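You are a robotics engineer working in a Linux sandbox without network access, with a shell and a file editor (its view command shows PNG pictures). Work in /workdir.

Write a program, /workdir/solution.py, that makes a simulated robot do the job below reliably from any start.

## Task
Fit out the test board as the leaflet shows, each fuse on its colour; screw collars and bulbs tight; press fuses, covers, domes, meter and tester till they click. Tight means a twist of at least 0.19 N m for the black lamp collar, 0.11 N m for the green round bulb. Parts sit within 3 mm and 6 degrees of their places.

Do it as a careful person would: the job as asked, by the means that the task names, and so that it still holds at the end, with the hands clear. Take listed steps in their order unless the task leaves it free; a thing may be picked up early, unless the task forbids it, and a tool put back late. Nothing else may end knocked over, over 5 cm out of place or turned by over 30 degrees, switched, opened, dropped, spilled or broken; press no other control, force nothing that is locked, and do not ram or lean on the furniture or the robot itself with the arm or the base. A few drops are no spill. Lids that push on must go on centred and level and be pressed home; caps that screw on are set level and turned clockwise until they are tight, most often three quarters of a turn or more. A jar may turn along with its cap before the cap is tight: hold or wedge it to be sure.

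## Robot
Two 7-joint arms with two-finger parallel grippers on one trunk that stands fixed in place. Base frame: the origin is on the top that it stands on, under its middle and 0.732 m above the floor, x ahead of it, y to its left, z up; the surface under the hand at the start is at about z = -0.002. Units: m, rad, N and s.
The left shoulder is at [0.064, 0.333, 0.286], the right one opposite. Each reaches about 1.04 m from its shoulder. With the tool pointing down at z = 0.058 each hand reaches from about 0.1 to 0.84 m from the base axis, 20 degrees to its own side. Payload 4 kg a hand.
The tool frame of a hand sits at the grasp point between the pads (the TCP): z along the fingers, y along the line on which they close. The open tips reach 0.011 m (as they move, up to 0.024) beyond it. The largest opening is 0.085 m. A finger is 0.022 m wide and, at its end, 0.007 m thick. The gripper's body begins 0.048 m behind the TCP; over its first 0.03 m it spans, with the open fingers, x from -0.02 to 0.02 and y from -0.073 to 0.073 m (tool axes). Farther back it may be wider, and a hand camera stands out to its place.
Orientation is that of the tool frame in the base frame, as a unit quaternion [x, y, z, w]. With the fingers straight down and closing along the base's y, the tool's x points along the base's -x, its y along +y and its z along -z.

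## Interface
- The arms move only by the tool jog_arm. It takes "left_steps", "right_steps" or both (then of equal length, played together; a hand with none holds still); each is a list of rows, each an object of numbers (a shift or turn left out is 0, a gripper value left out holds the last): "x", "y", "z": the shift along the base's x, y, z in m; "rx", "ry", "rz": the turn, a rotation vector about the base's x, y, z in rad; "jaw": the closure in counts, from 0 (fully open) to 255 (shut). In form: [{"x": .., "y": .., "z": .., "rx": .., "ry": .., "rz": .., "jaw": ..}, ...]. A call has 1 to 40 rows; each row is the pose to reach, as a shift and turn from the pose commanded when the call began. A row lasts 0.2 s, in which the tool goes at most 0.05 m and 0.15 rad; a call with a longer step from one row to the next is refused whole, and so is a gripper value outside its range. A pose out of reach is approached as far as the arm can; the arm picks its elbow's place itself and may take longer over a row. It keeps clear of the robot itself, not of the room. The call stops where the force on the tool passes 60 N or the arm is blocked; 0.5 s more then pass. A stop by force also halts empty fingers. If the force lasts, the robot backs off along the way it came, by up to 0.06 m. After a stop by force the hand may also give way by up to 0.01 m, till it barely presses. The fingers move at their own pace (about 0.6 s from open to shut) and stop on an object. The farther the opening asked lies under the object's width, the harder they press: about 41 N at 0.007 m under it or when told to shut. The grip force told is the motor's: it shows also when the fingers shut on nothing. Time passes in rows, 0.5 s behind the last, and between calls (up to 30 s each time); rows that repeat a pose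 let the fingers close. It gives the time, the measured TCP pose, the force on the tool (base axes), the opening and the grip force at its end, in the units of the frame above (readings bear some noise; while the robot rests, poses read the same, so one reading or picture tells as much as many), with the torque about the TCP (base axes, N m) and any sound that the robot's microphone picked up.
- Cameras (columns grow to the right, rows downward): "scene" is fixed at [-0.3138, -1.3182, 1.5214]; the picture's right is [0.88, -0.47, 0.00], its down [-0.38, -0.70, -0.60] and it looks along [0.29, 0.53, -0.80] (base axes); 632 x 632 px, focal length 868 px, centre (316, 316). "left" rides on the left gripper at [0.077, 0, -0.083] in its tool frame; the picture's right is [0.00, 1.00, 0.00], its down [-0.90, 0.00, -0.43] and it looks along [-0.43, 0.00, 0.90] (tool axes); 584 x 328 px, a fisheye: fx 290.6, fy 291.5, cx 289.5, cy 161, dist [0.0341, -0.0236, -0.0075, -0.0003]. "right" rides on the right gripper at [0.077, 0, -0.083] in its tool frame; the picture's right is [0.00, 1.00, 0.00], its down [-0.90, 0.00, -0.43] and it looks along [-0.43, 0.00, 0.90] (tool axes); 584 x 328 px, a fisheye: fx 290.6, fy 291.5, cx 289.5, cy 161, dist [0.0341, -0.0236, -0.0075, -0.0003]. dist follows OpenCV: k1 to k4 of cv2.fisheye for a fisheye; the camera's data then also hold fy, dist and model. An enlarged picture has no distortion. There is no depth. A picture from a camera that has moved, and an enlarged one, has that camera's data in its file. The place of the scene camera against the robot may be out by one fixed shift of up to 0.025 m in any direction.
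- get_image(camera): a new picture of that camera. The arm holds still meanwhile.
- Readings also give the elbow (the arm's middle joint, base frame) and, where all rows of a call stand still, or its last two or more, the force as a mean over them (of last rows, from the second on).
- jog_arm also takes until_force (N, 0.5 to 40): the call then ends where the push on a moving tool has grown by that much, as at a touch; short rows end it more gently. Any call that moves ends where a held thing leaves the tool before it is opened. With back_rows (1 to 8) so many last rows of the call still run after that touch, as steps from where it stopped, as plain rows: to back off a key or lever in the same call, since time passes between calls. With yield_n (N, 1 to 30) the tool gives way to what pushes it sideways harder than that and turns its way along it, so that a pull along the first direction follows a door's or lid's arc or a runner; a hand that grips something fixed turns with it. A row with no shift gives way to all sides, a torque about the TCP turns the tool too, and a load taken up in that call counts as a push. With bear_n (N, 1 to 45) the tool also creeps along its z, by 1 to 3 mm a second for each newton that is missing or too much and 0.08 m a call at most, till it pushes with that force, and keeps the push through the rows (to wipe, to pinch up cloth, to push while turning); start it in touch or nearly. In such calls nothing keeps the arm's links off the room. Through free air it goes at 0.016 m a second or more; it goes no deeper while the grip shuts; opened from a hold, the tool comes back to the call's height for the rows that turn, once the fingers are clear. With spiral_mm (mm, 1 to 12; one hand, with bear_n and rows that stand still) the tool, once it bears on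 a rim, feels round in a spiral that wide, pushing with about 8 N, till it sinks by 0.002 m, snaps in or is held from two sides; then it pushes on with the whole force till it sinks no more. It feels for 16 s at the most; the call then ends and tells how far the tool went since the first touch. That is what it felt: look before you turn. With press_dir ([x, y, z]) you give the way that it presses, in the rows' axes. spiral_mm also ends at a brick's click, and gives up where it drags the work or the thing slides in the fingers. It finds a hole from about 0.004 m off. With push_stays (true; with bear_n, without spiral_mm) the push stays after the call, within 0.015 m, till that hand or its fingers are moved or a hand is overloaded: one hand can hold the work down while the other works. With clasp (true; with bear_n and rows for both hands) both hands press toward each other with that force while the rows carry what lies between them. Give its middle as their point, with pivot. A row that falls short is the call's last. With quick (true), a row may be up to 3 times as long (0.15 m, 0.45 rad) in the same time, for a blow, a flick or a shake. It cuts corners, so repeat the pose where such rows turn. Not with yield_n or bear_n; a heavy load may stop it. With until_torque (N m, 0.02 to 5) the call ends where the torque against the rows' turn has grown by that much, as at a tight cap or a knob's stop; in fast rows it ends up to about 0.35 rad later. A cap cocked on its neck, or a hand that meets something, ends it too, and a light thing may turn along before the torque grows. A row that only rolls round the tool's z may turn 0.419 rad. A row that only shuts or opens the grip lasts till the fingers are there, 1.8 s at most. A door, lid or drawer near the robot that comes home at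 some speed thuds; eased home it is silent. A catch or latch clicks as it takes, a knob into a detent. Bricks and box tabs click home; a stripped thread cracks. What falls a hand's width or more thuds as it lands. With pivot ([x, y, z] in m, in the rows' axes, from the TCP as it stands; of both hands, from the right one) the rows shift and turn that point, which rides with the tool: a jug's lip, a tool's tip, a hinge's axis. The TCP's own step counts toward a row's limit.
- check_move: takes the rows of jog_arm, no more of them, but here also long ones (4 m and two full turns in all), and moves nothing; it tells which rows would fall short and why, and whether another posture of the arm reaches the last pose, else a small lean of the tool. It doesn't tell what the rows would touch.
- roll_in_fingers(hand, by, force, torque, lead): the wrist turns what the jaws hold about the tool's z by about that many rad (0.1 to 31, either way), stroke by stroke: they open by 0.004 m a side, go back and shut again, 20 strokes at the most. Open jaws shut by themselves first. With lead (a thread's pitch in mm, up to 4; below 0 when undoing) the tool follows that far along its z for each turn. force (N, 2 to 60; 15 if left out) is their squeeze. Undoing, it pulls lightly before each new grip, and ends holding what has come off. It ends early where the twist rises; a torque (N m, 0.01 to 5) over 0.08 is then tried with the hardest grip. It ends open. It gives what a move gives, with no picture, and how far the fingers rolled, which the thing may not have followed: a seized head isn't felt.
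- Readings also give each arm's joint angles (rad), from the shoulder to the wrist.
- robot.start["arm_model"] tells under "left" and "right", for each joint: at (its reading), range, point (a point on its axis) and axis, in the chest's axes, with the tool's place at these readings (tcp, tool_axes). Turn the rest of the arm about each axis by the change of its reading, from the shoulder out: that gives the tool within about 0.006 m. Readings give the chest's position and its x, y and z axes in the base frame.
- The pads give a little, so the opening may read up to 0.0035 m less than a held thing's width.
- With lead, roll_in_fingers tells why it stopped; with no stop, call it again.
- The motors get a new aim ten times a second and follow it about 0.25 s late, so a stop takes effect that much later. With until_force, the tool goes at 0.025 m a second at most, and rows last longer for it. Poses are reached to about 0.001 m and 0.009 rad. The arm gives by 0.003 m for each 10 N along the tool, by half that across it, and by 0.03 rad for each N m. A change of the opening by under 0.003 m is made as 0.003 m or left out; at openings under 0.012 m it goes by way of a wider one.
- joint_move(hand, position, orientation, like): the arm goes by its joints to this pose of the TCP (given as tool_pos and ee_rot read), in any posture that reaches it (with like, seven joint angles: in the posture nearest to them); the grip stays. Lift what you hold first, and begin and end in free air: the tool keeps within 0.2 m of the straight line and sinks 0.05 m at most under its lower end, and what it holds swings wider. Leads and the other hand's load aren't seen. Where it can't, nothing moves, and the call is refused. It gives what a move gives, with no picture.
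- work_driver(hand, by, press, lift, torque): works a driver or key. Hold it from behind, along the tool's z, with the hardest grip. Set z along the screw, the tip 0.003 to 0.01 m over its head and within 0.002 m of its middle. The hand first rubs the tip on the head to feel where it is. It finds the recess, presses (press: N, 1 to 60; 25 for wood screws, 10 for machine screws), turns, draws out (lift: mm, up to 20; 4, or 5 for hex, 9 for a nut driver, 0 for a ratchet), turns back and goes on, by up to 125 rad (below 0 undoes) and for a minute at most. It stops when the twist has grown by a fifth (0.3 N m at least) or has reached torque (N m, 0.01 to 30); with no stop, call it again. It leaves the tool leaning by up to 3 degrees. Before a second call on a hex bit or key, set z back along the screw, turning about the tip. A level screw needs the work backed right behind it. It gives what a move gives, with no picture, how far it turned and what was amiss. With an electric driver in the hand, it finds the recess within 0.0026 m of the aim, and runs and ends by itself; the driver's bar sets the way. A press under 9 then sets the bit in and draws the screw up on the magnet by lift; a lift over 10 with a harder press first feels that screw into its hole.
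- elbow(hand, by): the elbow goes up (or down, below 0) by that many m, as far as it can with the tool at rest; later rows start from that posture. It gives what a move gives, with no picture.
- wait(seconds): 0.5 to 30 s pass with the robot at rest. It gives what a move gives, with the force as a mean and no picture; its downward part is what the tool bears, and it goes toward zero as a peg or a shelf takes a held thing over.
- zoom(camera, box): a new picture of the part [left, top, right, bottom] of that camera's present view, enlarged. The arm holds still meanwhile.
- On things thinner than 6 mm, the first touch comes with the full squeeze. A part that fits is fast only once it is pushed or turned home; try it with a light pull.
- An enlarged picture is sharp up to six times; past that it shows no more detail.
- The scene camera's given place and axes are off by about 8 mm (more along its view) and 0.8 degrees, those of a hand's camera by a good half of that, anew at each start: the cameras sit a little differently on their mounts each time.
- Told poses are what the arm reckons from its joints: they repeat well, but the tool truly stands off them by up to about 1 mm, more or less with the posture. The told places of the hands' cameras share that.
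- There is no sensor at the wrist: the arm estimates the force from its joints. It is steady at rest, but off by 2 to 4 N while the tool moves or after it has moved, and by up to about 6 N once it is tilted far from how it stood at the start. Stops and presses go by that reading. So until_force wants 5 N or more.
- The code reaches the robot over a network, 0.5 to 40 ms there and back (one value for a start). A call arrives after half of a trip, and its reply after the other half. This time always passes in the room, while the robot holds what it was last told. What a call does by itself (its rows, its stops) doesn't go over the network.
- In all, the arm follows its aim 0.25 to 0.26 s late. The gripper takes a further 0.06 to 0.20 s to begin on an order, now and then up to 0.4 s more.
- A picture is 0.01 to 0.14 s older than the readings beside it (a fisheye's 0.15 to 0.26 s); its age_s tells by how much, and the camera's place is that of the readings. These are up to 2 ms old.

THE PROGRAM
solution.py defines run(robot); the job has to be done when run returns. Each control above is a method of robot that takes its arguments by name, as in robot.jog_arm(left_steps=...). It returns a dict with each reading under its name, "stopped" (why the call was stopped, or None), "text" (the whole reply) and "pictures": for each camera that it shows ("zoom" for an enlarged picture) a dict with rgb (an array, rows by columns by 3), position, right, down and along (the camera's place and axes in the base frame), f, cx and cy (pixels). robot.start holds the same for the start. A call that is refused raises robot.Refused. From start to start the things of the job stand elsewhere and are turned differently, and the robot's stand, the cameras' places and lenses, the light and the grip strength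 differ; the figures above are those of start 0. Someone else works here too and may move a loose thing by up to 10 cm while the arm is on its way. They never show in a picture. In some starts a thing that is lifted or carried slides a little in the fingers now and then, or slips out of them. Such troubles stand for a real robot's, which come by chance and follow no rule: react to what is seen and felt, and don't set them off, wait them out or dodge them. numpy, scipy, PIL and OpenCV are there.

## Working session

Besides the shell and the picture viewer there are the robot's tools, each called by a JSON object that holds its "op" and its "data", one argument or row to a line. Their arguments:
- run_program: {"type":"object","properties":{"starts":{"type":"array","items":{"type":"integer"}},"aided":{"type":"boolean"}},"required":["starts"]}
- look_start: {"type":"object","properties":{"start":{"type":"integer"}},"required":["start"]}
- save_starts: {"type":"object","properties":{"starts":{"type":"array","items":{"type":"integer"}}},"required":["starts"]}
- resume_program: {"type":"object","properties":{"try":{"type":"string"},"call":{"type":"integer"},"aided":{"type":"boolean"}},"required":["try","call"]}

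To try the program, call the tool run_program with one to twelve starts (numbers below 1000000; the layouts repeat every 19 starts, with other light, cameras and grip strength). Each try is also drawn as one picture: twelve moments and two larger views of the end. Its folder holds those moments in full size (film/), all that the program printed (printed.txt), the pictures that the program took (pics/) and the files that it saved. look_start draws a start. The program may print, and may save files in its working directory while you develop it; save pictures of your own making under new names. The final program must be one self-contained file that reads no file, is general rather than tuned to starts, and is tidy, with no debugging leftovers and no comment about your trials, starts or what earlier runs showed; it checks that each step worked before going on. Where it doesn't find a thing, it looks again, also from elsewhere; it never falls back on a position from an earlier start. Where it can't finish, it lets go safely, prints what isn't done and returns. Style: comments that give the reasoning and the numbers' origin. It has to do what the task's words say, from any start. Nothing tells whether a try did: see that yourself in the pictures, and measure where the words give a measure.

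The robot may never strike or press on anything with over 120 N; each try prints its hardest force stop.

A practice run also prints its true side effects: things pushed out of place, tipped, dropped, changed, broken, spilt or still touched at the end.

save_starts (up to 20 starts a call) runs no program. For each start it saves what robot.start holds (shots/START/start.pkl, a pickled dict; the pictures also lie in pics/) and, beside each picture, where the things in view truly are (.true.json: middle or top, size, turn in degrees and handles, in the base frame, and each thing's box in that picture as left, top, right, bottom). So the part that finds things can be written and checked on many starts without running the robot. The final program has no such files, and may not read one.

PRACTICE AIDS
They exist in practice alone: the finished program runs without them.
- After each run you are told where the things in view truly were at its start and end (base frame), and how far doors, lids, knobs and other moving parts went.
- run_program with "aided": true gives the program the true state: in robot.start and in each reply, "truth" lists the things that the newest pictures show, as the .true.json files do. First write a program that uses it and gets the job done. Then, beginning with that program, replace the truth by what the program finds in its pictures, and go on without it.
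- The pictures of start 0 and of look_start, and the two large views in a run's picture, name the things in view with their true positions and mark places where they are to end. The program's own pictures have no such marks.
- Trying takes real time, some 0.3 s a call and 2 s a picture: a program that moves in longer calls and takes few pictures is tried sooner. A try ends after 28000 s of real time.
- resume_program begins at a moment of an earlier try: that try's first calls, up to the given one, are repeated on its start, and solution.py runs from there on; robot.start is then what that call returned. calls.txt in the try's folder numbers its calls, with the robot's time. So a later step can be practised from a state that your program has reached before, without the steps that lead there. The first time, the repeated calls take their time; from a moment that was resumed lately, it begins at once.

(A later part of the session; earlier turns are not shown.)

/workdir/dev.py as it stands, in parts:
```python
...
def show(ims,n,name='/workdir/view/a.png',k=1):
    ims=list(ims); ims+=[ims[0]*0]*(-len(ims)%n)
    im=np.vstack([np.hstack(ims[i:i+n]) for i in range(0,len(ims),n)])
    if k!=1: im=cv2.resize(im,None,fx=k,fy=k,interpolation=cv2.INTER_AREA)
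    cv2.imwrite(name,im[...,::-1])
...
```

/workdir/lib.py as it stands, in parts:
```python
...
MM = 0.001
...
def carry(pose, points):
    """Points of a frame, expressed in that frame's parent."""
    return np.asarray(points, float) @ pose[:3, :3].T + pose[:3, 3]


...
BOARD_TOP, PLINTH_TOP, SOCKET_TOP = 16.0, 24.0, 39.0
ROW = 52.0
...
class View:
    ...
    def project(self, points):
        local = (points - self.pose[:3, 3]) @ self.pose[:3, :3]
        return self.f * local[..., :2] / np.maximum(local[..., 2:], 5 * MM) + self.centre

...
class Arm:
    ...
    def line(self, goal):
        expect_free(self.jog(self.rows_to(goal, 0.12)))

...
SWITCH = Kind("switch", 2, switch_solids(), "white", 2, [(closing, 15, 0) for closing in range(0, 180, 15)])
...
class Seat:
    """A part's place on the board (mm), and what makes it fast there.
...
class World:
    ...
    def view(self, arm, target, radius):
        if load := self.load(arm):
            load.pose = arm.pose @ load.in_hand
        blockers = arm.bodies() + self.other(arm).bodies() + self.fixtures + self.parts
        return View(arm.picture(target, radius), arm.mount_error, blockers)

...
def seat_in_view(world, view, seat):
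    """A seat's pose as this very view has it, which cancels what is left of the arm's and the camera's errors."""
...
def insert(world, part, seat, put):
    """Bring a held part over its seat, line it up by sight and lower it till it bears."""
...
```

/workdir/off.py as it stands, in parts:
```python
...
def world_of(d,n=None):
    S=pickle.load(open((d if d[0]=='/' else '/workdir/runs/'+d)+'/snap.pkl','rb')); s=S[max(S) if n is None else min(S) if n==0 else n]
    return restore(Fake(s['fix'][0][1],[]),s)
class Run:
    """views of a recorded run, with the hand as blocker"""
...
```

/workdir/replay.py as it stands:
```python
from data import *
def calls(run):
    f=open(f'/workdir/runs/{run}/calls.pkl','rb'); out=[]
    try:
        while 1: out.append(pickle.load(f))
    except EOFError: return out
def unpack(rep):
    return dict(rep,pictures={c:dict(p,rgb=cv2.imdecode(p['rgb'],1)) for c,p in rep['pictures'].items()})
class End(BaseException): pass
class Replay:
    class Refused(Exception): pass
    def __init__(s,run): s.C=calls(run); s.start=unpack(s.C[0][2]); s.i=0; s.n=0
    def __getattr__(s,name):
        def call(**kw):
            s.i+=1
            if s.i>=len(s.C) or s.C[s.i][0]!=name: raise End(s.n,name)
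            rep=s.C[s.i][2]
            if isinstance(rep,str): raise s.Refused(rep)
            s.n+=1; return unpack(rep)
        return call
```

```bash
cd /workdir && sed -n 468,600p runs/033_start200/log.txt | sed 's/  */ /g' | cut -c1-230
```

```text
 #280 541.5 jog_arm r {'rows': 2, 'dz': 0.0} [ 212.5 -366.3 49.3] F [-2.8, -0.4, -0.8] Tz 0.03 w 46.0 0.1 
 #281 543.0 jog_arm r {'rows': 5, 'dz': 70.0} [ 212.4 -366.4 117.4] F [-1.2, -0.6, -0.9] Tz -0.01 w 46.0 0.1 
CHECKPOINT 281 cpu 69 real 802
== switch right lean 0 cost 0.01 0.61 to [ -52. -138.]
 #282 550.9 jog_arm r {'rows': 2, 'dz': 0.0} [ 212.4 -366.4 117.3] F [-1.1, -0.6, -1.0] Tz 0.02 w 52.1 0.1 
 #283 553.3 joint_move r {} [ 551.7 -217.8 91.8] F [-1.0, 0.6, -0.9] Tz 0.15 w 52.1 0.1 
 #284 zoom r
 #285 zoom r
 settle 0.92 [ 550.46 -217.7 12.18]
 #286 556.1 jog_arm r {'until_force': 8.0, 'rows': 10, 'dz': -35.1} [ 550.3 -217.6 56.5] F [-1.4, -0.8, -0.2] Tz 0.14 w 52.1 0.0 
 #287 zoom r
 settle 0.93 [ 550.52 -217.59 12.42]
 #288 558.6 jog_arm r {'until_force': 8.0, 'rows': 9, 'dz': -34.8} [ 550.5 -217.7 22. ] F [-1.6, -0.4, 0.2] Tz 0.13 w 52.1 0.1 
 #289 559.9 jog_arm r {'rows': 2, 'dz': 0.0} [ 550.6 -217.6 22.2] F [-1.5, -0.1, 0.5] Tz 0.2 w 42.0 40.1 
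 #290 561.4 jog_arm r {'rows': 5, 'dz': 70.0} [ 550.7 -218.1 92.4] F [-1.0, -0.4, -2.0] Tz 0.18 w 42.0 39.8 
 #291 562.8 joint_move r {} [ 551.2 -219.2 143.5] F [-1.9, -1.3, -1.9] Tz 0.14 w 42.0 40.0 
 #292 565.2 joint_move r {} [ 414.5 -513.5 164. ] F [-0.3, 0.2, -0.7] Tz 0.07 w 41.6 39.9 
 #293 567.8 joint_move r {} [ 168.7 -591.4 165.4] F [-0.9, 0.2, -2.4] Tz 0.04 w 41.2 40.4 
 #294 569.0 joint_move r {} [ 169. -591.9 115.5] F [-2.4, -0.2, -1.4] Tz 0.14 w 41.2 40.1 
 #295 zoom r
 in hand 0.8 [ 0.33 0.18 -1.07 0.84 -13.06 -10.84]
 board 0.81 [-0.05 0.77 -1.24]
 #296 570.8 jog_arm r {'rows': 5, 'dz': -60.2} [ 168.7 -591.6 56. ] F [-2.1, 0.3, 0.3] Tz 0.25 w 41.2 39.8 
 #297 zoom r
 in hand 0.85 [ 0.23 0.31 -1.08 -0.9 -16.65 -41.79]
 board 0.77 [ 0.46 -0.03 -0.28]
 #298 572.7 jog_arm r {'until_force': 8.0, 'rows': 5, 'dz': -11.0} [ 169.8 -592.5 47.7] F [-1.2, 0.1, 0.4] Tz 0.24 w 41.2 39.5 stopped in row 5 (right hand): touch
 lowered [0.44 0.12 0.64]
 #299 573.8 jog_arm r {'rows': 2, 'dz': 0.0} [ 169.8 -592.5 47.7] F [-1.3, 0.1, 0.2] Tz 0.23 w 52.1 0.0 
 #300 575.3 jog_arm r {'rows': 5, 'dz': 70.0} [ 169.2 -591.9 117.9] F [-1.3, 0.1, -0.8] Tz 0.02 w 52.1 0.1 
 #301 zoom r
 board 0.8 [-0.25 0.26 0.02]
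 inspect 0.8 [ 0.36 -0.02 0.5 -4.32 -1.54 21.74]
CHECKPOINT 301 cpu 78 real 849
== switch right lean 18 cost 1.44 1.65 to [-52. -52.]
 #302 581.0 jog_arm r {'rows': 2, 'dz': 0.0} [ 169.2 -591.9 117.8] F [-1.4, 0.1, -0.8] Tz 0.04 w 52.1 0.0 
 #303 585.0 joint_move r {} [ 286.9 -282.6 100.7] F [-1.4, -1.2, -1.2] Tz 0.05 w 52.1 0.1 
 #304 588.9 joint_move r {} [ 43.6 -141.8 93.1] F [-1.3, 0.6, -1.8] Tz 0.06 w 52.1 0.1 
 #305 zoom r
 #306 zoom r
 settle 0.96 [ 41.61 -145.59 12.27]
 #307 591.7 jog_arm r {'until_force': 8.0, 'rows': 10, 'dz': -35.0} [ 45. -143. 57.6] F [-1.4, 1.2, -1.0] Tz 0.22 w 52.1 0.0 
 #308 zoom r
 settle 0.91 [ 41.07 -145.9 12.47]
 #309 594.1 jog_arm r {'until_force': 8.0, 'rows': 9, 'dz': -34.8} [ 44.8 -144. 23.8] F [-2.6, 0.0, -0.5] Tz 0.23 w 52.1 0.0 
 #310 595.7 jog_arm r {'rows': 2, 'dz': 0.0} [ 45.1 -143.4 22.9] F [-2.5, 0.1, -0.3] Tz 0.28 w 42.0 39.9 
 #311 597.2 jog_arm r {'rows': 5, 'dz': 70.0} [ 45.1 -143.5 93.6] F [-2.3, -0.1, -2.2] Tz 0.18 w 42.0 39.5 
 #312 601.2 joint_move r {} [ 252.1 -264.4 104.1] F [-1.4, -0.3, -3.3] Tz 0.12 w 42.0 39.4 
 #313 605.1 joint_move r {} [ 180.9 -512.1 116.7] F [-1.2, -0.5, -0.8] Tz 0.2 w 42.0 39.5 
 #314 zoom r
 in hand 0.76 [ 0.23 0.46 0.1 2.36 8.57 18.4 ]
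 board 0.82 [-0.5 -1.81 -0.24]
 #315 607.5 jog_arm r {'rows': 5, 'dz': -60.4} [ 180.1 -513. 56.7] F [-1.4, -1.3, -0.8] Tz 0.17 w 42.0 40.0 
 #316 zoom r
 in hand 0.85 [ 0.2 0.15 -0.09 6.16 3.26 20.89]
 board 0.76 [-0.38 -0.77 -0.12]
 #317 609.2 jog_arm r {'until_force': 8.0, 'rows': 5, 'dz': -11.7} [ 180.7 -512.2 47.2] F [-2.3, 0.0, 3.8] Tz 0.11 w 42.0 39.7 
 lowered [-0.09 0.3 0.02]
 #318 610.9 jog_arm r {'rows': 2, 'dz': 0.0} [ 180.7 -512.2 47.1] F [-2.2, -0.3, -0.9] Tz 0.12 w 52.5 0.1 
 #319 612.4 jog_arm r {'rows': 5, 'dz': 70.0} [ 180.8 -512.4 115.3] F [-1.7, 0.2, -1.0] Tz 0.06 w 52.5 0.1 
 #320 zoom r
 board 0.82 [-0.16 -0.94 0.1 ]
 inspect 0.79 [ 0.01 -0.76 0.41 -10.57 1.05 2.45]
CHECKPOINT 320 cpu 84 real 896
== switch dome right lean 0 cost 0.02 0.33 to [ -52. -138.]
 #321 615.2 jog_arm r {'rows': 2, 'dz': 0.0} [ 180.8 -512.4 115.2] F [-1.7, 0.3, -1.0] Tz 0.06 w 67.2 0.1 
 #322 618.4 joint_move r {} [ 416.3 -393. 100.4] F [-0.4, -0.9, -1.5] Tz 0.21 w 67.2 0.1 
 #323 621.5 joint_move r {} [433.4 4. 84.7] F [-0.3, -0.8, -0.3] Tz 0.25 w 67.2 0.1 
 #324 zoom r
 #325 zoom r
 identify 0 meter 0.23 [392.64 120.34 10.96]
 identify 1 None 0.0 [392.64 120.34 10.96]
 identify 2 None 0.0 [392.64 120.34 10.96]
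 #326 zoom r
 settle 0.8 [432.99 3.44 5.02]
 #327 624.8 jog_arm r {'until_force': 8.0, 'rows': 10, 'dz': -35.4} [432.9 3.1 49.1] F [0.3, -1.6, 0.0] Tz 0.32 w 67.2 0.2 
 #328 zoom r
 settle 0.86 [432.96 3.25 5.31]
 #329 627.2 jog_arm r {'until_force': 8.0, 'rows': 9, 'dz': -34.7} [432.9 3.2 15. ] F [0.6, -0.6, 0.8] Tz 0.19 w 67.2 0.0 
 #330 628.9 jog_arm r {'rows': 2, 'dz': 0.0} [433. 3.3 15.2] F [0.6, -0.6, 0.8] Tz 0.21 w 56.5 39.8 
 #331 630.4 jog_arm r {'rows': 5, 'dz': 70.0} [432.8 2.8 84.8] F [-1.7, 0.0, -0.4] Tz 0.09 w 56.5 39.4 
 #332 633.5 joint_move r {} [ 447.7 -418.4 101.9] F [-0.8, 0.2, -0.9] Tz 0.22 w 56.5 39.8 
 #333 636.6 joint_move r {} [ 168.6 -592.4 108.9] F [-1.8, 0.0, -0.3] Tz 0.15 w 56.5 39.6 
 #334 zoom r
 in hand 0.86 [ 0.01 0.18 0.23 2.08 3.44 -0.21]
 board 0.76 [ 0.21 -0.95 -0.04]
 #335 638.1 jog_arm r {'rows': 4, 'dz': -26.3} [ 169.1 -593. 82.6] F [-1.8, -0.5, -1.0] Tz 0.08 w 56.5 40.0 
 #336 zoom r
 in hand 0.88 [-0.2 0.17 -0.05 2.82 3.5 -0.23]
 board 0.74 [ 0.55 -0.57 -0.75]
 #337 641.0 jog_arm r {'until_force': 8.0, 'rows': 12, 'dz': -46.4} [ 169.2 -592.5 40.5] F [-2.0, -0.9, -0.3] Tz 0.16 w 56.5 39.6 stopped in row 11 (right hand): touch
 lowered [-0.15 0.11 2.14]
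 #338 643.5 jog_arm r {'bear_n': 22, 'rows': 10, 'dz': 0.0} [ 169. -592.9 39.3] F [-3.4, 2.2, 20.4] Tz 0.2 w 56.5 39.9 heard: snap
 #339 646.0 jog_arm r {'bear_n': 6, 'rows': 10, 'dz': 0.0} [ 169.1 -592.9 39.4] F [-2.2, 0.5, 7.0] Tz 0.19 w 56.5 39.8 
 #340 647.6 jog_arm r {'rows': 2, 'dz': 0.0} [ 169.1 -592.8 39.4] F [-1.8, -1.0, -1.8] Tz 0.13 w 67.2 0.2 
 #341 649.1 jog_arm r {'rows': 5, 'dz': 70.0} [ 169.1 -592.4 107. ] F [-1.8, 1.0, -0.5] Tz 0.13 w 67.2 0.0 
CHECKPOINT 341 cpu 87 real 942
== switch dome right lean 9 cost 0.52 0.92 to [-52. -52.]
 #342 650.5 jog_arm r {'rows': 2, 'dz': 0.0} [ 169.1 -592.3 106.8] F [-1.7, 1.0, -0.6] Tz 0.15 w 67.2 0.0 
 #343 652.7 joint_move r {} [ -2.9 -561.6 85.9] F [-0.8, -0.1, 0.0] Tz 0.33 w 67.2 0.0 
 #344 zoom r
 #345 zoom r
 settle 0.93 [ -4.75 -561.11 5.35]
 #346 655.4 jog_arm r {'until_force': 8.0, 'rows': 9, 'dz': -35.0} [ -3.9 -562.5 50.4] F [-1.2, 0.1, 1.1] Tz 0.09 w 67.2 0.1 
 #347 zoom r
 settle 0.93 [ -4.62 -560.89 5.45]
 #348 657.9 jog_arm r {'until_force': 8.0, 'rows': 9, 'dz': -34.9} [ -3.7 -562.4 15.3] F [-1.4, -1.6, 0.3] Tz 0.06 w 67.2 0.1 
 #349 659.7 jog_arm r {'rows': 2, 'dz': 0.0} [ -3.6 -562.5 15.4] F [-1.3, -1.6, 0.3] Tz 0.09 w 56.7 39.7 
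 #350 661.2 jog_arm r {'rows': 5, 'dz': 70.0} [ -3.4 -561.9 86.2] F [-1.2, -0.1, -2.0] Tz 0.08 w 56.7 40.1 
 #351 663.8 joint_move r {} [ 183.2 -507.9 109.8] F [-2.5, -0.7, 0.0] Tz 0.11 w 56.1 37.8 
 #352 zoom r
 in hand 0.8 [ 0.09 -0.14 0.5 -1.8 -9.35 -3.17]
 board 0.73 [ 0.43 -0.58 -0.16]
 #353 665.3 jog_arm r {'rows': 4, 'dz': -26.7} [ 183.8 -509.2 83.1] F [-1.8, 0.5, -0.8] Tz 0.17 w 56.1 37.9 
 #354 zoom r
 in hand 0.85 [ 0.02 -0. 0.59 -3.67 -5.14 -2.88]
 board 0.72 [ 0.3 -0.68 -0.05]
 #355 668.3 jog_arm r {'until_force': 8.0, 'rows': 12, 'dz': -46.0} [ 183.4 -508.8 41. ] F [-2.1, 0.0, 1.9] Tz 0.21 w 56.1 38.9 stopped in row 11 (right hand): touch
 lowered [0.01 0.46 1.82]
 #356 670.8 jog_arm r {'bear_n': 22, 'rows': 10, 'dz': 0.0} [ 183. -509.2 39.7] F [-2.8, 0.8, 21.7] Tz 0.25 w 56.1 38.2 heard: snap
 #357 673.3 jog_arm r {'bear_n': 6, 'rows': 10, 'dz': 0.0} [ 183. -509.2 39.7] F [-2.3, -0.4, 4.1] Tz 0.31 w 56.1 37.8 
 #358 674.4 jog_arm r {'rows': 2, 'dz': 0.0} [ 183. -509.1 38.7] F [-2.0, -0.4, 0.9] Tz 0.25 w 67.2 0.0 
 #359 675.9 jog_arm r {'rows': 5, 'dz': 70.0} [ 183.3 -508.7 108.6] F [-1.4, -0.7, -0.4] Tz 0.11 w 67.2 0.0 
CHECKPOINT 359 cpu 88 real 980
== meter right lean 0 cost 0.14 0.21 to [ 52. 135.]
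 #360 677.9 jog_arm r {'rows': 2, 'dz': 0.0} [ 183.3 -508.6 108.4] F [-1.3, -0.7, -0.4] Tz 0.11 w 60.1 0.1 
 #361 682.4 joint_move r {} [ 368.9 -201.9 104.8] F [-1.1, -0.4, -1.0] Tz 0.27 w 60.1 0.1 
 #362 zoom r
 #363 zoom r
 settle 0.91 [ 369.08 -203.21 8.41]
 #364 685.2 jog_arm r {'until_force': 8.0, 'rows': 10, 'dz': -35.6} [ 368.6 -203.1 69.6] F [-1.7, -1.0, 0.6] Tz 0.09 w 60.1 0.0 
 #365 zoom r
 settle 0.91 [ 368.77 -202.59 8.24]
```

```bash
cd /workdir && cat pics.py; python3 pics.py 033_start200 3 "[287,297,301,334,352,354]" 0.8
```

```text
"""pics.py RUN ncols 'call numbers' [scale] -> view/a.png"""
from replay import *
C=[c for c in calls(sys.argv[1]) if not isinstance(c[2],str)]; ims=[]
for i in [i for i in eval(sys.argv[3]) if C[i][0]=='zoom']:
    im=unpack(C[i][2])['pictures']['zoom']['rgb'].copy(); cv2.putText(im,str(i),(3,18),0,.7,(255,0,255),2); ims.append(im)
show(ims,int(sys.argv[2]),k=float(sys.argv[4]) if len(sys.argv)>4 else 1)
```

View /workdir/view/a.png

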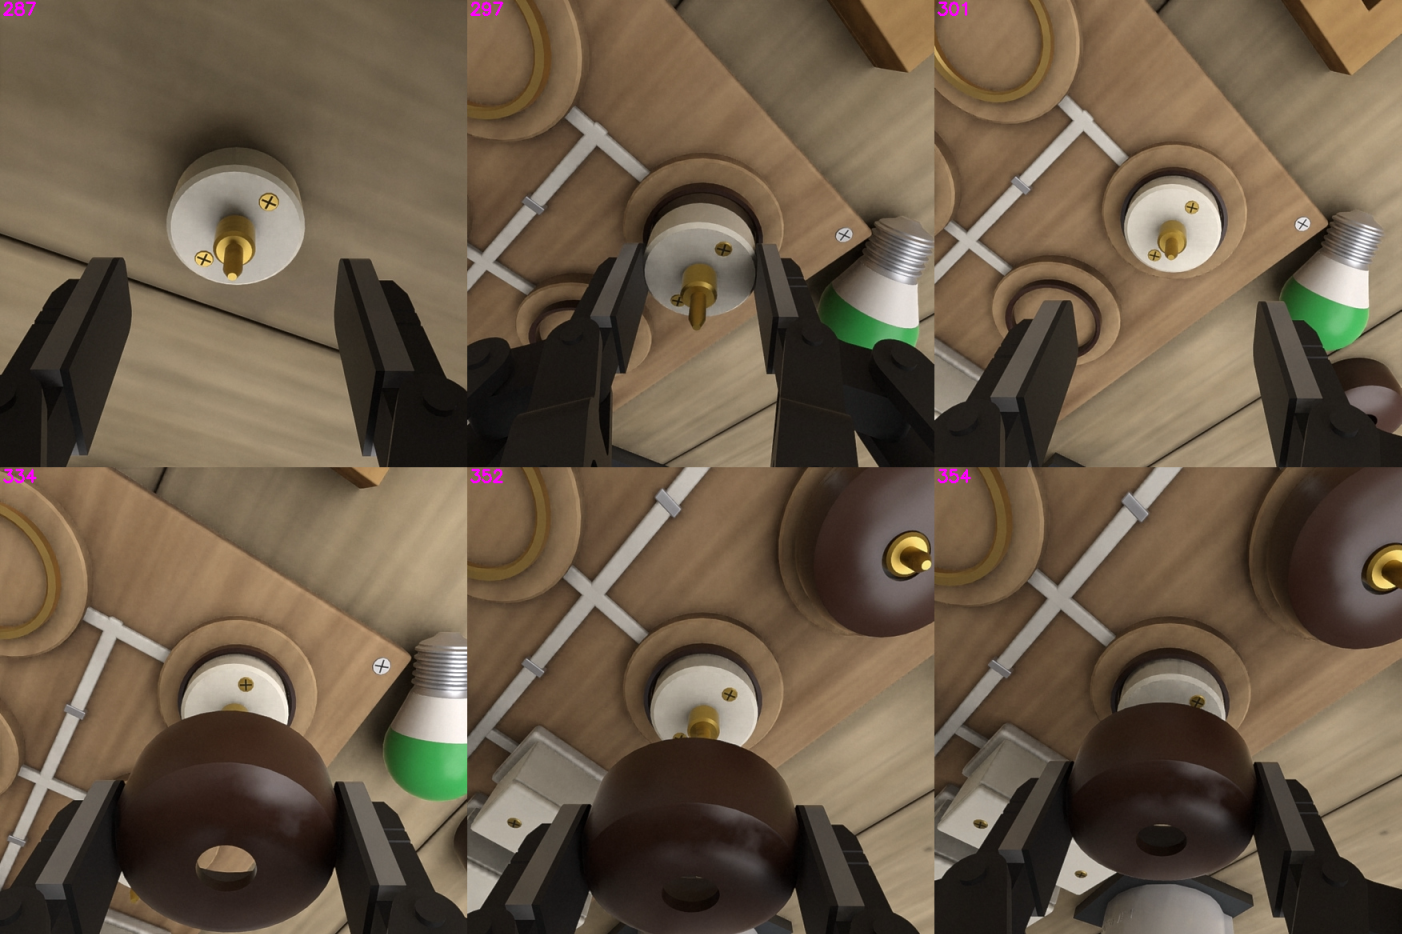

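```bash
cd /workdir && cat off.py | head -70; cat src/30_body.py
```

```text
"""offline world from a run's snapshot: w,steps=world_of(dir,n)"""
from fake import *
import lib
from replay import unpack
_s=open('/workdir/exp/spy.py').read(); exec(_s[_s.index('def snapshot'):_s.index('_SNAP={}')])
def world_of(d,n=None):
    S=pickle.load(open((d if d[0]=='/' else '/workdir/runs/'+d)+'/snap.pkl','rb')); s=S[max(S) if n is None else min(S) if n==0 else n]
    return restore(Fake(s['fix'][0][1],[]),s)
class Run:
    """views of a recorded run, with the hand as blocker"""
    def __init__(s,d,upto=9999):
        s.d=d; s.C=[]; f=open(f'/workdir/runs/{d}/calls.pkl','rb')
        try:
            while len(s.C)<=upto:
                c=pickle.load(f)
                if not isinstance(c[2],str): s.C.append(c)
        except EOFError: pass
        s.w,s.steps=world_of(d,0)
    def arm(s,i,h):
        while h+'_tool_pos' not in s.C[i][2]: i-=1
        for a in s.w.arms: a.note(s.C[i][2])
        return s.w.arms[HANDS.index(h)]
    def view(s,i):
        a=s.arm(i,s.C[i][1]['camera'])
        return View(unpack(s.C[i][2])['pictures']['zoom'],a.mount_error,a.bodies()+s.w.other(a).bodies()+s.w.fixtures)

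# ----------------------------------------------------------------------------
# The robot's body: its arms' kinematics and the room that it takes up
# ----------------------------------------------------------------------------

# From robot.start["arm_model"] turned back to zero: ball shoulder, hinged elbow, ball wrist.
SHOULDER = {"left": np.array([0.06, 0.33, 0.286]), "right": np.array([0.06, -0.33, 0.286])}
UPPER_ARM, FOREARM, WRIST_TO_TCP = 0.4208, 0.3144, 0.3095
JOINT_SIGN = {"left": np.array([-1, 1, 1, 1, 1, 1, 1]), "right": np.array([1, 1, -1, 1, -1, 1, -1])}
JOINT_LIMIT = np.array([3.054, 2.199, 3.054, 2.530, 3.054, 2.042, 3.054])
WRIST_RANGE = (0.252, 0.726)  # the elbow's range gives 0.243 to 0.735; the rest is left for corrections

# The hand camera's data and the largest opening, from the robot's description.
CAMERA = frame((0.077, 0, -0.083), np.array([(0, 1, 0), (-0.9024, 0, -0.4308), (-0.4308, 0, 0.9024)]).T)
CAMERA_LEAN = np.arcsin(0.4308)
FULLY_OPEN = 0.085


def pointing(yaw, lean=0.0):
    """A tool orientation: fingers down, then leant about their closing line (camera side up), then turned."""
    return turn(z=yaw) @ turn(y=np.pi + lean)


def zyz_angles(axes):
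    """Both sets of z-y-z angles for a stack of rotation matrices."""
    a = np.arctan2(axes[:, 1, 2], axes[:, 0, 2])
    b = np.arccos(np.clip(axes[:, 2, 2], -1, 1))
    c = np.arctan2(axes[:, 2, 1], -axes[:, 2, 0])
    return np.c_[a, b, c], wrap(np.c_[a + np.pi, -b, c + np.pi])


def posture(hand, pose, near=None):
    """Joint angles for a tool pose and how awkward they are; (None, inf) if it is out of reach.

    A high elbow is preferred, as it stays clear of everything, and so are joints far from their ends.
    """
    wrist = pose[:3, 3] - WRIST_TO_TCP * pose[:3, 2] - SHOULDER[hand]
    length = np.linalg.norm(wrist)
    if not WRIST_RANGE[0] < length < WRIST_RANGE[1]:
        return None, np.inf
    line = wrist / length
    above = unit(UP - line * line[2])
    along = (UPPER_ARM ** 2 - FOREARM ** 2 + length ** 2) / (2 * length)
    swivel = np.arange(-60, 61, 6)[:, None] * DEG
    elbow = along * line + np.sqrt(UPPER_ARM ** 2 - along ** 2) * (
        np.cos(swivel) * above + np.sin(swivel) * np.cross(line, above))
    upper, fore = elbow / UPPER_ARM, (wrist - elbow) / FOREARM
    hinge = unit(np.cross(upper, fore))
    shoulders = zyz_angles(np.stack([np.cross(hinge, upper), hinge, upper], 2))
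    wrists = zyz_angles(np.stack([np.cross(hinge, fore), hinge, fore], 1) @ (pose[:3, :3] * (-1, -1, 1)))
    bend = np.arccos(np.sum(upper * fore, 1))
    joints = np.vstack([np.c_[s, bend, w] for s in shoulders for w in wrists]) * JOINT_SIGN[hand]
    room = np.delete(JOINT_LIMIT - np.abs(joints), 3, 1)
    cost = np.tile(np.abs(swivel[:, 0]), 4) + 3 * np.maximum(0.6 - room, 0).sum(1) + 0.2 * np.abs(joints[:, 2])
    cost[room.min(1) < 0.1] = np.inf
    best = np.argmin(cost if near is None else cost + 0.15 * np.abs(joints - near).sum(1))
    return (joints[best], cost[best]) if np.isfinite(cost[best]) else (None, np.inf)


def arm_frames(hand, joints):
    """Poses of the elbow, the wrist and the tool."""
    q = joints * JOINT_SIGN[hand]
    elbow = frame(SHOULDER[hand]) @ turn(z=q[0]) @ turn(y=q[1]) @ shift(z=UPPER_ARM)
    wrist = elbow @ turn(z=q[2]) @ turn(y=q[3]) @ shift(z=FOREARM)
    return elbow, wrist, wrist @ turn(z=q[4]) @ turn(y=q[5]) @ shift(z=WRIST_TO_TCP) @ turn(z=q[6] + np.pi)


LINKS = [Shape([(lathe([(55, -50), (55, length / MM + 50)], sides=12), "any")], 15) for length in (UPPER_ARM, FOREARM)]


def links(hand, joints):
    """The upper arm and the forearm."""
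    elbow, wrist, _ = arm_frames(hand, joints)
    return [Body(LINKS[0], elbow @ shift(z=-UPPER_ARM)), Body(LINKS[1], wrist @ shift(z=-FOREARM))]


def tip_reach(opening):
    """How far the finger tips stand beyond the TCP: they swing on 57 mm links from 10.5 mm when open."""
    return (np.sqrt(57.15 ** 2 - (opening / MM / 2 - 5) ** 2) - 32.5) * MM


def hand_solids(opening):
    """The hand's outline in the tool frame (mm), measured in side views of it."""
    y, tip = opening / MM / 2, tip_reach(opening) / MM
    solids = [block((-20, 20), (-44, 44), (-100, -48)),                         # palm
              lathe([(38, -98), (38, -262), (50, -290), (50, -350)], sides=16),  # body and wrist
              block((-53, -30), (-22, 22), (-121, -82)),                        # box on its back
              np.vstack([block((70, 94), (-13, 13), (-114, -80)), block((94, 105), (-13, 13), (-114, -100))]),
              block((36, 75), (-6, 6), (-127, -102)),                           # the camera and its stalk
              np.vstack([block((30, 83), (-48, 48), (-163, -140)), lathe([(38, -195)], sides=8)])]  # wrist housing
    pad = [(x, y + t, tip - z) for t in (0, 6.6) for w, z in ((11, 37.5), (11, 3), (8, 0)) for x in (-w, w)]
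    back = [(x, y + t, tip - z) for x in (-8, 8) for t, z in ((6, 1), (9, 1), (14, 9), (14, 38), (6, 38))]
    outer_link = [(x, a, z) for x in (-12, 12) for a, z in (
        (y + 1, tip - 38), (y + 15, tip - 38), (y + 33, tip - 45), (y + 33, tip - 55), (68, -80), (66, -95), (9, -80))]
    inner_link = [(x, a + t, z) for w, a, z in ((14, y + 1, tip - 38), (19.5, y / 2 + 3, -55), (19.5, 6, -80))
                  for x in (-w, w) for t in (0, 14)]
    return solids + [np.array(part) * (1, side, 1) for part in (pad, back, outer_link, inner_link) for side in (-1, 1)]


@functools.cache
def hand_shape(opening_mm):
    return Shape([(s, "any") for s in hand_solids(opening_mm * MM)], 7)


@functools.cache
def hand_points(opening_mm):
    """Points all over the fingers, which pass things by a millimetre or two, and sparser ones over the rest."""
    solids = [(s, "any") for s in hand_solids(opening_mm * MM)]
    fingers, rest = Shape(solids[6:10], 4), Shape(solids[:6] + solids[10:], 9)
    return (np.vstack([fingers.outline, fingers.edge, fingers.spot]),
            np.vstack([rest.outline, rest.edge[rest.sharp], rest.spot]))


def stand_shape():
    """What stands on the bench for good: the arms' feet and the camera mast between them (base frame)."""
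    solids = [lathe([(52, -10), (52, 60), (40, 105)], sides=16), block((-112, 76), (-30, 30), (98, 116)),
              carry(shift(z=116) @ turn(y=-13.8 * DEG), block(span(0, 38), span(0, 38), (0, 660))),
              block((-190, -70), (-60, 60), (720, 900))]
    for x, y, _ in np.array(list(SHOULDER.values())) / MM:
        solids += [block(span(x, 108), span(y, 108), (-10, 3)), block((x - 58, x), span(y, 56), (0, 150)),
                   lathe([(48, 0), (48, 170)], x, y, 16), lathe([(48, 170), (64, 230), (64, 340)], x, y, 16)]
    return Shape([(s, "any") for s in solids], 10)
```

```bash
cd /workdir && cat src/40_arm.py; cat src/15_things.py
```

```text
# ----------------------------------------------------------------------------
# One arm with its fingers and camera
# ----------------------------------------------------------------------------

class Setback(Exception):
    """A step did not go as planned; the message says how."""


def expect_free(reply):
    if reply["stopped"]:
        raise Setback(f"a move was cut short: {reply['stopped']}")


TOUCH = 8.0  # N; clear of the 2 to 6 N by which the force reading is off
MOST_BEAR = 45  # N; the most that bear_n takes
GIVE = 0.3 * MM  # how far the arm gives for each newton along the tool


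class Arm:
    def __init__(self, robot, hand):
        self.robot, self.hand = robot, hand
        self.lens = robot.start["pictures"][hand]
        self.mount_error = np.eye(4)  # the camera's true pose in its told frame
        # Parked, it stands high and out to its own side, where the other arm never goes.
        side = np.sign(SHOULDER[hand][1])
        self.park_pose = frame(SHOULDER[hand] + (0, 0.37 * side, 0.12)) @ pointing(-side * np.pi / 2)
        self.park_joints = posture(hand, self.park_pose)[0]
        self.clicked = False  # whether a catch was heard to take, and not to let go again
        self.note(robot.start)

    def note(self, reply):
        def reading(name):
            return np.array(reply[f"{self.hand}_{name}"], float)

        self.pose = self.aim = frame(reading("tool_pos"), Rotation.from_quat(reading("ee_rot")).as_matrix())
        self.joints, self.opening = reading("joint angles"), float(reading("grip_width"))
        for sound in re.findall("snap|click|pop", reply.get("heard") or ""):
            self.clicked = sound != "pop"
        return reply

    def note_aim(self, aim):
        """Rows count from the commanded pose, off which the tool stands by a random half millimetre."""
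        if np.all(np.abs(step_between(aim, self.pose)) < [2.5 * MM] * 3 + [0.02] * 3):
            self.aim = aim

    @property
    def parked(self):
        return np.abs(self.joints - self.park_joints).max() < 0.5 and apart(self.pose, self.park_pose) < 0.02

    def bodies(self):
        return [Body(hand_shape(round(self.opening / MM)), self.pose), *links(self.hand, self.joints)]

    def jog(self, poses, opening=None, **options):
        rows, start = [], self.aim
        for pose in poses:
            spin = Rotation.from_matrix(pose[:3, :3] @ start[:3, :3].T).as_rotvec()
            step = np.r_[pose[:3, 3] - start[:3, 3], spin].round(5)
            rows.append(dict(zip(("x", "y", "z", "rx", "ry", "rz"), step.tolist())))
            if opening is not None:
                rows[-1]["jaw"] = round(255 * float(np.clip(1 - opening / FULLY_OPEN, 0, 1)))
        reply = self.note(self.robot.jog_arm(**{f"{self.hand}_steps": rows}, **options))
        aim, way = poses[-1], step_between(start, poses[-1])
        if reply["stopped"]:  # then the commanded pose lies on the way, as far along as the tool got
            aim = nudged(start, way * (step_between(start, self.pose)[:3] @ way[:3]) / (way[:3] @ way[:3] + 1e-9))
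        if "bear_n" in options:  # then it lies under the tool by what the arm gives
            aim = raised(aim, self.pose[2, 3] - aim[2, 3] - GIVE * options["bear_n"])
        self.note_aim(aim)
        return reply

    def rows_to(self, goal, speed):
        """Poses along a straight way. The last is repeated, as the arm lags and a picture is older still."""
        step = step_between(self.aim, goal)
        rows = int(max(np.linalg.norm(step[:3]) / (0.2 * speed), np.linalg.norm(step[3:]) / 0.12)) + 1
        return [nudged(self.aim, step * part) for part in (*np.linspace(0, 1, min(rows, 38) + 1)[1:], 1, 1)]

    def line(self, goal):
        expect_free(self.jog(self.rows_to(goal, 0.12)))

    def creep(self, goal):
        """Go slowly toward a pose. Tells whether a touch stopped the hand."""
        return bool(self.jog(self.rows_to(goal, 0.025), until_force=TOUCH)["stopped"])

    def bear_down(self, force):
        self.jog([self.aim] * 10, bear_n=min(force, MOST_BEAR), press_dir=(0, 0, -1))
        if force > MOST_BEAR and not self.clicked:  # the arm's spring gives the rest
            self.jog(self.rows_to(raised(self.aim, (MOST_BEAR - force) * GIVE), 0.004))

    def fingers(self, opening):
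        self.jog([self.aim] * 2, opening)

    def roll(self, torque):
        """Screw down what stands between the fingers, by a turn more than a collar's two turns of 2 mm each.

        Tells whether it took this torque.
        """
        reply = self.robot.roll_in_fingers(hand=self.hand, by=20, force=20, torque=torque, lead=2)
        return "torque" in (self.note(reply)["stopped"] or "")

    def swing(self, joints, pose=None, halvings=3):
        """Go by the joints to a posture. joint_move declines some long swings with a load, which are cut up."""
        pose = arm_frames(self.hand, joints)[2] if pose is None else pose
        try:
            expect_free(self.note(self.robot.joint_move(
                hand=self.hand, position=pose[:3, 3].tolist(), like=joints.tolist(),
                orientation=Rotation.from_matrix(pose[:3, :3]).as_quat().tolist())))
            self.note_aim(pose)
        except self.robot.Refused:
            if halvings:
                self.swing((self.joints + joints) / 2, None, halvings - 1)
                self.swing(joints, pose, halvings - 1)
            else:
                self.line(pose)

    def picture(self, target, radius):
        """An enlarged picture of what lies within about this radius of a point."""
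        x, y, depth = carry(inverse(self.pose @ CAMERA @ self.mount_error), target)
        slopes = np.array([(x - radius, y), (x + radius, y)]) / max(depth, 0.05)
        size = np.linalg.norm(slopes, axis=1, keepdims=True)
        ends = self.lens["f"] * np.arctan(size) * slopes / size + (self.lens["cx"], self.lens["cy"])  # a fisheye
        rows, columns = self.lens["rgb"].shape[:2]
        # The picture is the square round the box, so a flat box sets its middle and width. A box that has to
        # be moved into the frame grows by as much.
        row = np.clip(ends[:, 1].mean(), 6, rows - 6)
        left, right = ends[:, 0] + np.array([-1, 1]) * abs(row - ends[:, 1].mean())
        left = np.clip(left, 0, columns - 40)
        box = [left, row - 5, np.clip(right, left + 40, columns), row + 5]
        return self.robot.zoom(camera=self.hand, box=[int(side) for side in box])["pictures"]["zoom"]

# All measures below (mm) were taken from enlarged hand-camera pictures of the things.
# Board frame: origin under its middle on the bench, x toward the lamps' side, y toward the fuses' end.
BOARD_TOP, PLINTH_TOP, SOCKET_TOP = 16.0, 24.0, 39.0
ROW = 52.0
FUSE_Y = (34.0, 92.0, 150.0)
RING_Y = (-52.0, -138.0)
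SOCKET_Y, METER_Y = 50.0, 135.0


def board_solids():
    t, p, s = BOARD_TOP, PLINTH_TOP, SOCKET_TOP
    solids = [(block((-108.5, 100), (-190, 188.5), (0, t)), "any"),
              (block(span(6.3, 5.8), (-142, 190), (t + 1.4, t + 2)), "white"),
              (block(span(ROW, 60), span(SOCKET_Y, 60), (t + 2, s)), "white"),
              (block(span(ROW, 53.4), span(METER_Y, 53.4), (t, 35)), "dark"),
              (block(span(ROW, 45.4), span(METER_Y, 45.4), (35, 35)), "any"),
              (block(span(ROW + 11, 9.2), span(SOCKET_Y, 5.2), (s, s)), "any")]
    for side in (-1, 1):
        solids.append((block(span(ROW - 11, 5.2), span(SOCKET_Y + 11 * side, 7.6), (s, s)), "any"))
    for y in FUSE_Y:
        solids += [(block(span(-ROW, 84), span(y, 40), (t, p), 1.5), "white"),
                   (block(span(-ROW, 28), span(y, 20), (p, p)), "any")]
        for end, side in itertools.product((-1, 1), repeat=2):
            solids.append((block(span(-ROW + 22 * end, 7.7), span(y + 12.4 * side, 1.8), (p, 40)), "any"))
    for y in RING_Y:
        for x, inner in ((-ROW, 22.8), (ROW, 20.7)):
            solids += [(lathe([(34, t), (34, p - 1), (33, p)], x, y), "any"),
                       (lathe([(24.5, p), (24.5, p + 5)], x, y), "any"),
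                       (lathe([(inner, p + 5)], x, y), "any")]
    return solids


def lying(points, height):
    """A turned body laid along x, its axis at this height."""
    return points[:, [2, 0, 1]] + (0, 0, height)


FUSE_AXIS = 10.7


def fuse_solids(colour):
    return [(lying(lathe([(10.6, -16), (10.6, 16)]), FUSE_AXIS), colour),
            (lying(lathe([(10.8, 16), (10.8, 28), (9.9, 29)]), FUSE_AXIS), "any"),
            (lying(lathe([(10.8, -16), (10.8, -28), (9.9, -29)]), FUSE_AXIS), "any")]


def cover_solids():
    return [(block(span(0, 76), span(0, 36), (0, 31), 1.2), "white"),
            (block(span(0, 76), span(0, 36), (27.2, 27.2)), "groove"), (block(span(0, 70), span(0, 30), (0, 0)), "any"),
            (lathe([(3, 31.2)], 26), "any"), (lathe([(3, 31.2)], -26), "any")]


def switch_solids():
    return [(lathe([(21.25, 0), (21.25, 14.5), (19.75, 16)]), "white"),
            (lathe([(6, 16), (6, 25), (5, 26)]), "any"),
            (lathe([(2.5, 26), (2.5, 35), (1.2, 39)]), "any"),
            (lathe([(3, 16.3)], y=14), "any"), (lathe([(3, 16.3)], y=-14), "any")]


def dome_solids():
    return [(lathe([(28.5, 0), (28.5, 10), (26.2, 20.3), (25.3, 21.2), (16, 24), (6.9, 25)]), "brown"),
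            (lathe([(6.9, 25)]), "any"), (lathe([(25.8, 0)]), "dark"),
            (lathe([(26.15, 20.5)]), "any")]  # from above, the shoulder shows better than the glossy skirt


def meter_solids():
    return [(block(span(0, 44), span(0, 44), (0, 20), 1.4), "dark"),
            (block(span(0, 50), span(0, 50), (19, 32), 1.5), "dark"),
            (block((-9.8, 22), span(0, 44), (32.3, 32.3)), "white")]


def tester_solids():
    solids = [(block(span(0, 46), span(0, 45), (20, 46), 3.5), "orange"),
              (block(span(11, 8), span(0, 4), (0, 20)), "any")]
    for side in (-1, 1):
        solids.append((block(span(-11, 4), span(11 * side, 6.4), (3.2, 20)), "any"))
    return solids + [(lathe([(3.9, 46.2)], 10, y), "red") for y in (-11, 0, 11)]


def holder_solids():
    return [(lathe([(20, 0), (20, 4)]), "white"), (lathe([(17.25, 3), (17.25, 28.6)]), "white"),
            (lathe([(13.7, 28.6)]), "any"), (lathe([(17.25, 29.9)]), "any")]


def collar_solids():
    return [(lathe([(28.5, 0), (28.5, 12), (22, 15.5)]), "dark"), (lathe([(25.5, 0)]), "any"),
            (lathe([(22, 15.5), (22, 29)]), "dark"), (lathe([(18, 29)]), "any")]


GLOBE_Z, GLOBE_R = 52.5, 22.5


def bulb_solids():
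    globe = [(GLOBE_R * np.cos(a), GLOBE_Z + GLOBE_R * np.sin(a)) for a in np.linspace(-25, 88, 14) * DEG]
    return [(lathe([(4, 0), (12.3, 6), (12.3, 25.5)]), "any"),
            (lathe([(13, 25.5), globe[0]]), "white"), (lathe(globe), "green")]


RACK_TOP, RACK_HOLES = 26.0, (0.0, 68.0)


def rack_solids():
    return [(block(span(0, 200), span(0, 66), (0, RACK_TOP)), "any"),
            (block(span(-68, 34), span(0, 32), (RACK_TOP, RACK_TOP)), "any")] + [
        (lathe([(14.2, RACK_TOP)], x), "any") for x in RACK_HOLES]


def leaflet_solids():
    """An A3 card with four by three panels that leans back by 31 degrees on a stand; origin under its lower edge."""
    card = [block((0, 3), span(0, 420), (0, 297))] + [
        block((-0.2, 1), span(y, 99), span(z, 85)) for y in (-150, -50, 50, 150) for z in (53, 139, 224)]
    return [(carry(shift(z=5) @ turn(y=31 * DEG), points), "any") for points in card] + [
        (block((10, 188), span(0, 420), (0, 3)), "any"), (block((150, 188), span(0, 300), (0, 200)), "any")]


def wall_solids():
    """The wall behind the bench; the origin is at its foot."""
    return [(block((0, 400), (-800, 1000), (0, 1300)), "any")]


def other_work_solids():
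    """The bench beyond this job's share, where other kits and their leaflets stand (board frame)."""
    return [(block((-450, 450), y, (0, 120)), "any") for y in ((700, 1500), (-1400, -680))] + [
        (block((170, 450), y, (0, 280)), "any") for y in ((700, 1500), (-1400, -720))]


def pad_solids():
    """The open fingers' pads in the tool frame: a dark lining on a grey plate, rounded at the tip."""
    rim = [(side * (6 + 5 * np.cos(a)), 5.5 + 5 * np.sin(a)) for side in (-1, 1) for a in np.arange(0, 91, 15) * DEG]
    rim += [(-11, -27), (11, -27)]
    return [(np.array([(x, side * y, z) for x, z in rim for y in layer]), "any")
            for side in (-1, 1) for layer in ((42.65, 44.2), (44.2, 49.2))]
```

```bash
cd /workdir && cat > exp/t41.py <<'E'
import sys; sys.path.insert(0,'/workdir')
from off import *
from lib import *
R=Run('033_start200',345); w,steps=world_of('033_start200',320)
ims=[]
for i in (301,314,316,320,334,336):
    v=R.view(i)
    seat=Seat(SWITCH,-ROW,-138,PLINTH_TOP,5,3)
    try: P=seat_in_view(w,v,seat)
    except Setback: continue
    g=np.mgrid[-30:30:0.15,-30:30:0.15].reshape(2,-1).T
    pts=carry(P,np.c_[g[:,1],-g[:,0],np.full(len(g),16.3)]*MM)
    uv=v.project(pts); uv=uv[0] if isinstance(uv,tuple) else uv
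    rgb=unpack(R.C[i][2])['pictures']['zoom']['rgb']
    im=cv2.remap(rgb,uv[:,0].reshape(400,400).astype('f4'),uv[:,1].reshape(400,400).astype('f4'),cv2.INTER_CUBIC)
    cv2.line(im,(200,0),(200,399),(255,0,255),1); cv2.line(im,(0,200),(399,200),(255,0,255),1); cv2.putText(im,str(i),(3,18),0,.7,(255,0,255),2)
    ims.append(im)
show(ims,3)
E
python3 exp/t41.py
```

```text
  board 0.74 [-0.24  0.19  0.12]
  board 0.55 [-0.4  -1.76 -0.31]
  board 0.46 [-0.12 -0.75 -0.22]
  board 0.56 [-0.19 -0.98  0.09]
  board 0.53 [ 0.19 -0.96 -0.  ]
  board 0.65 [ 0.53 -0.63 -0.39]
```

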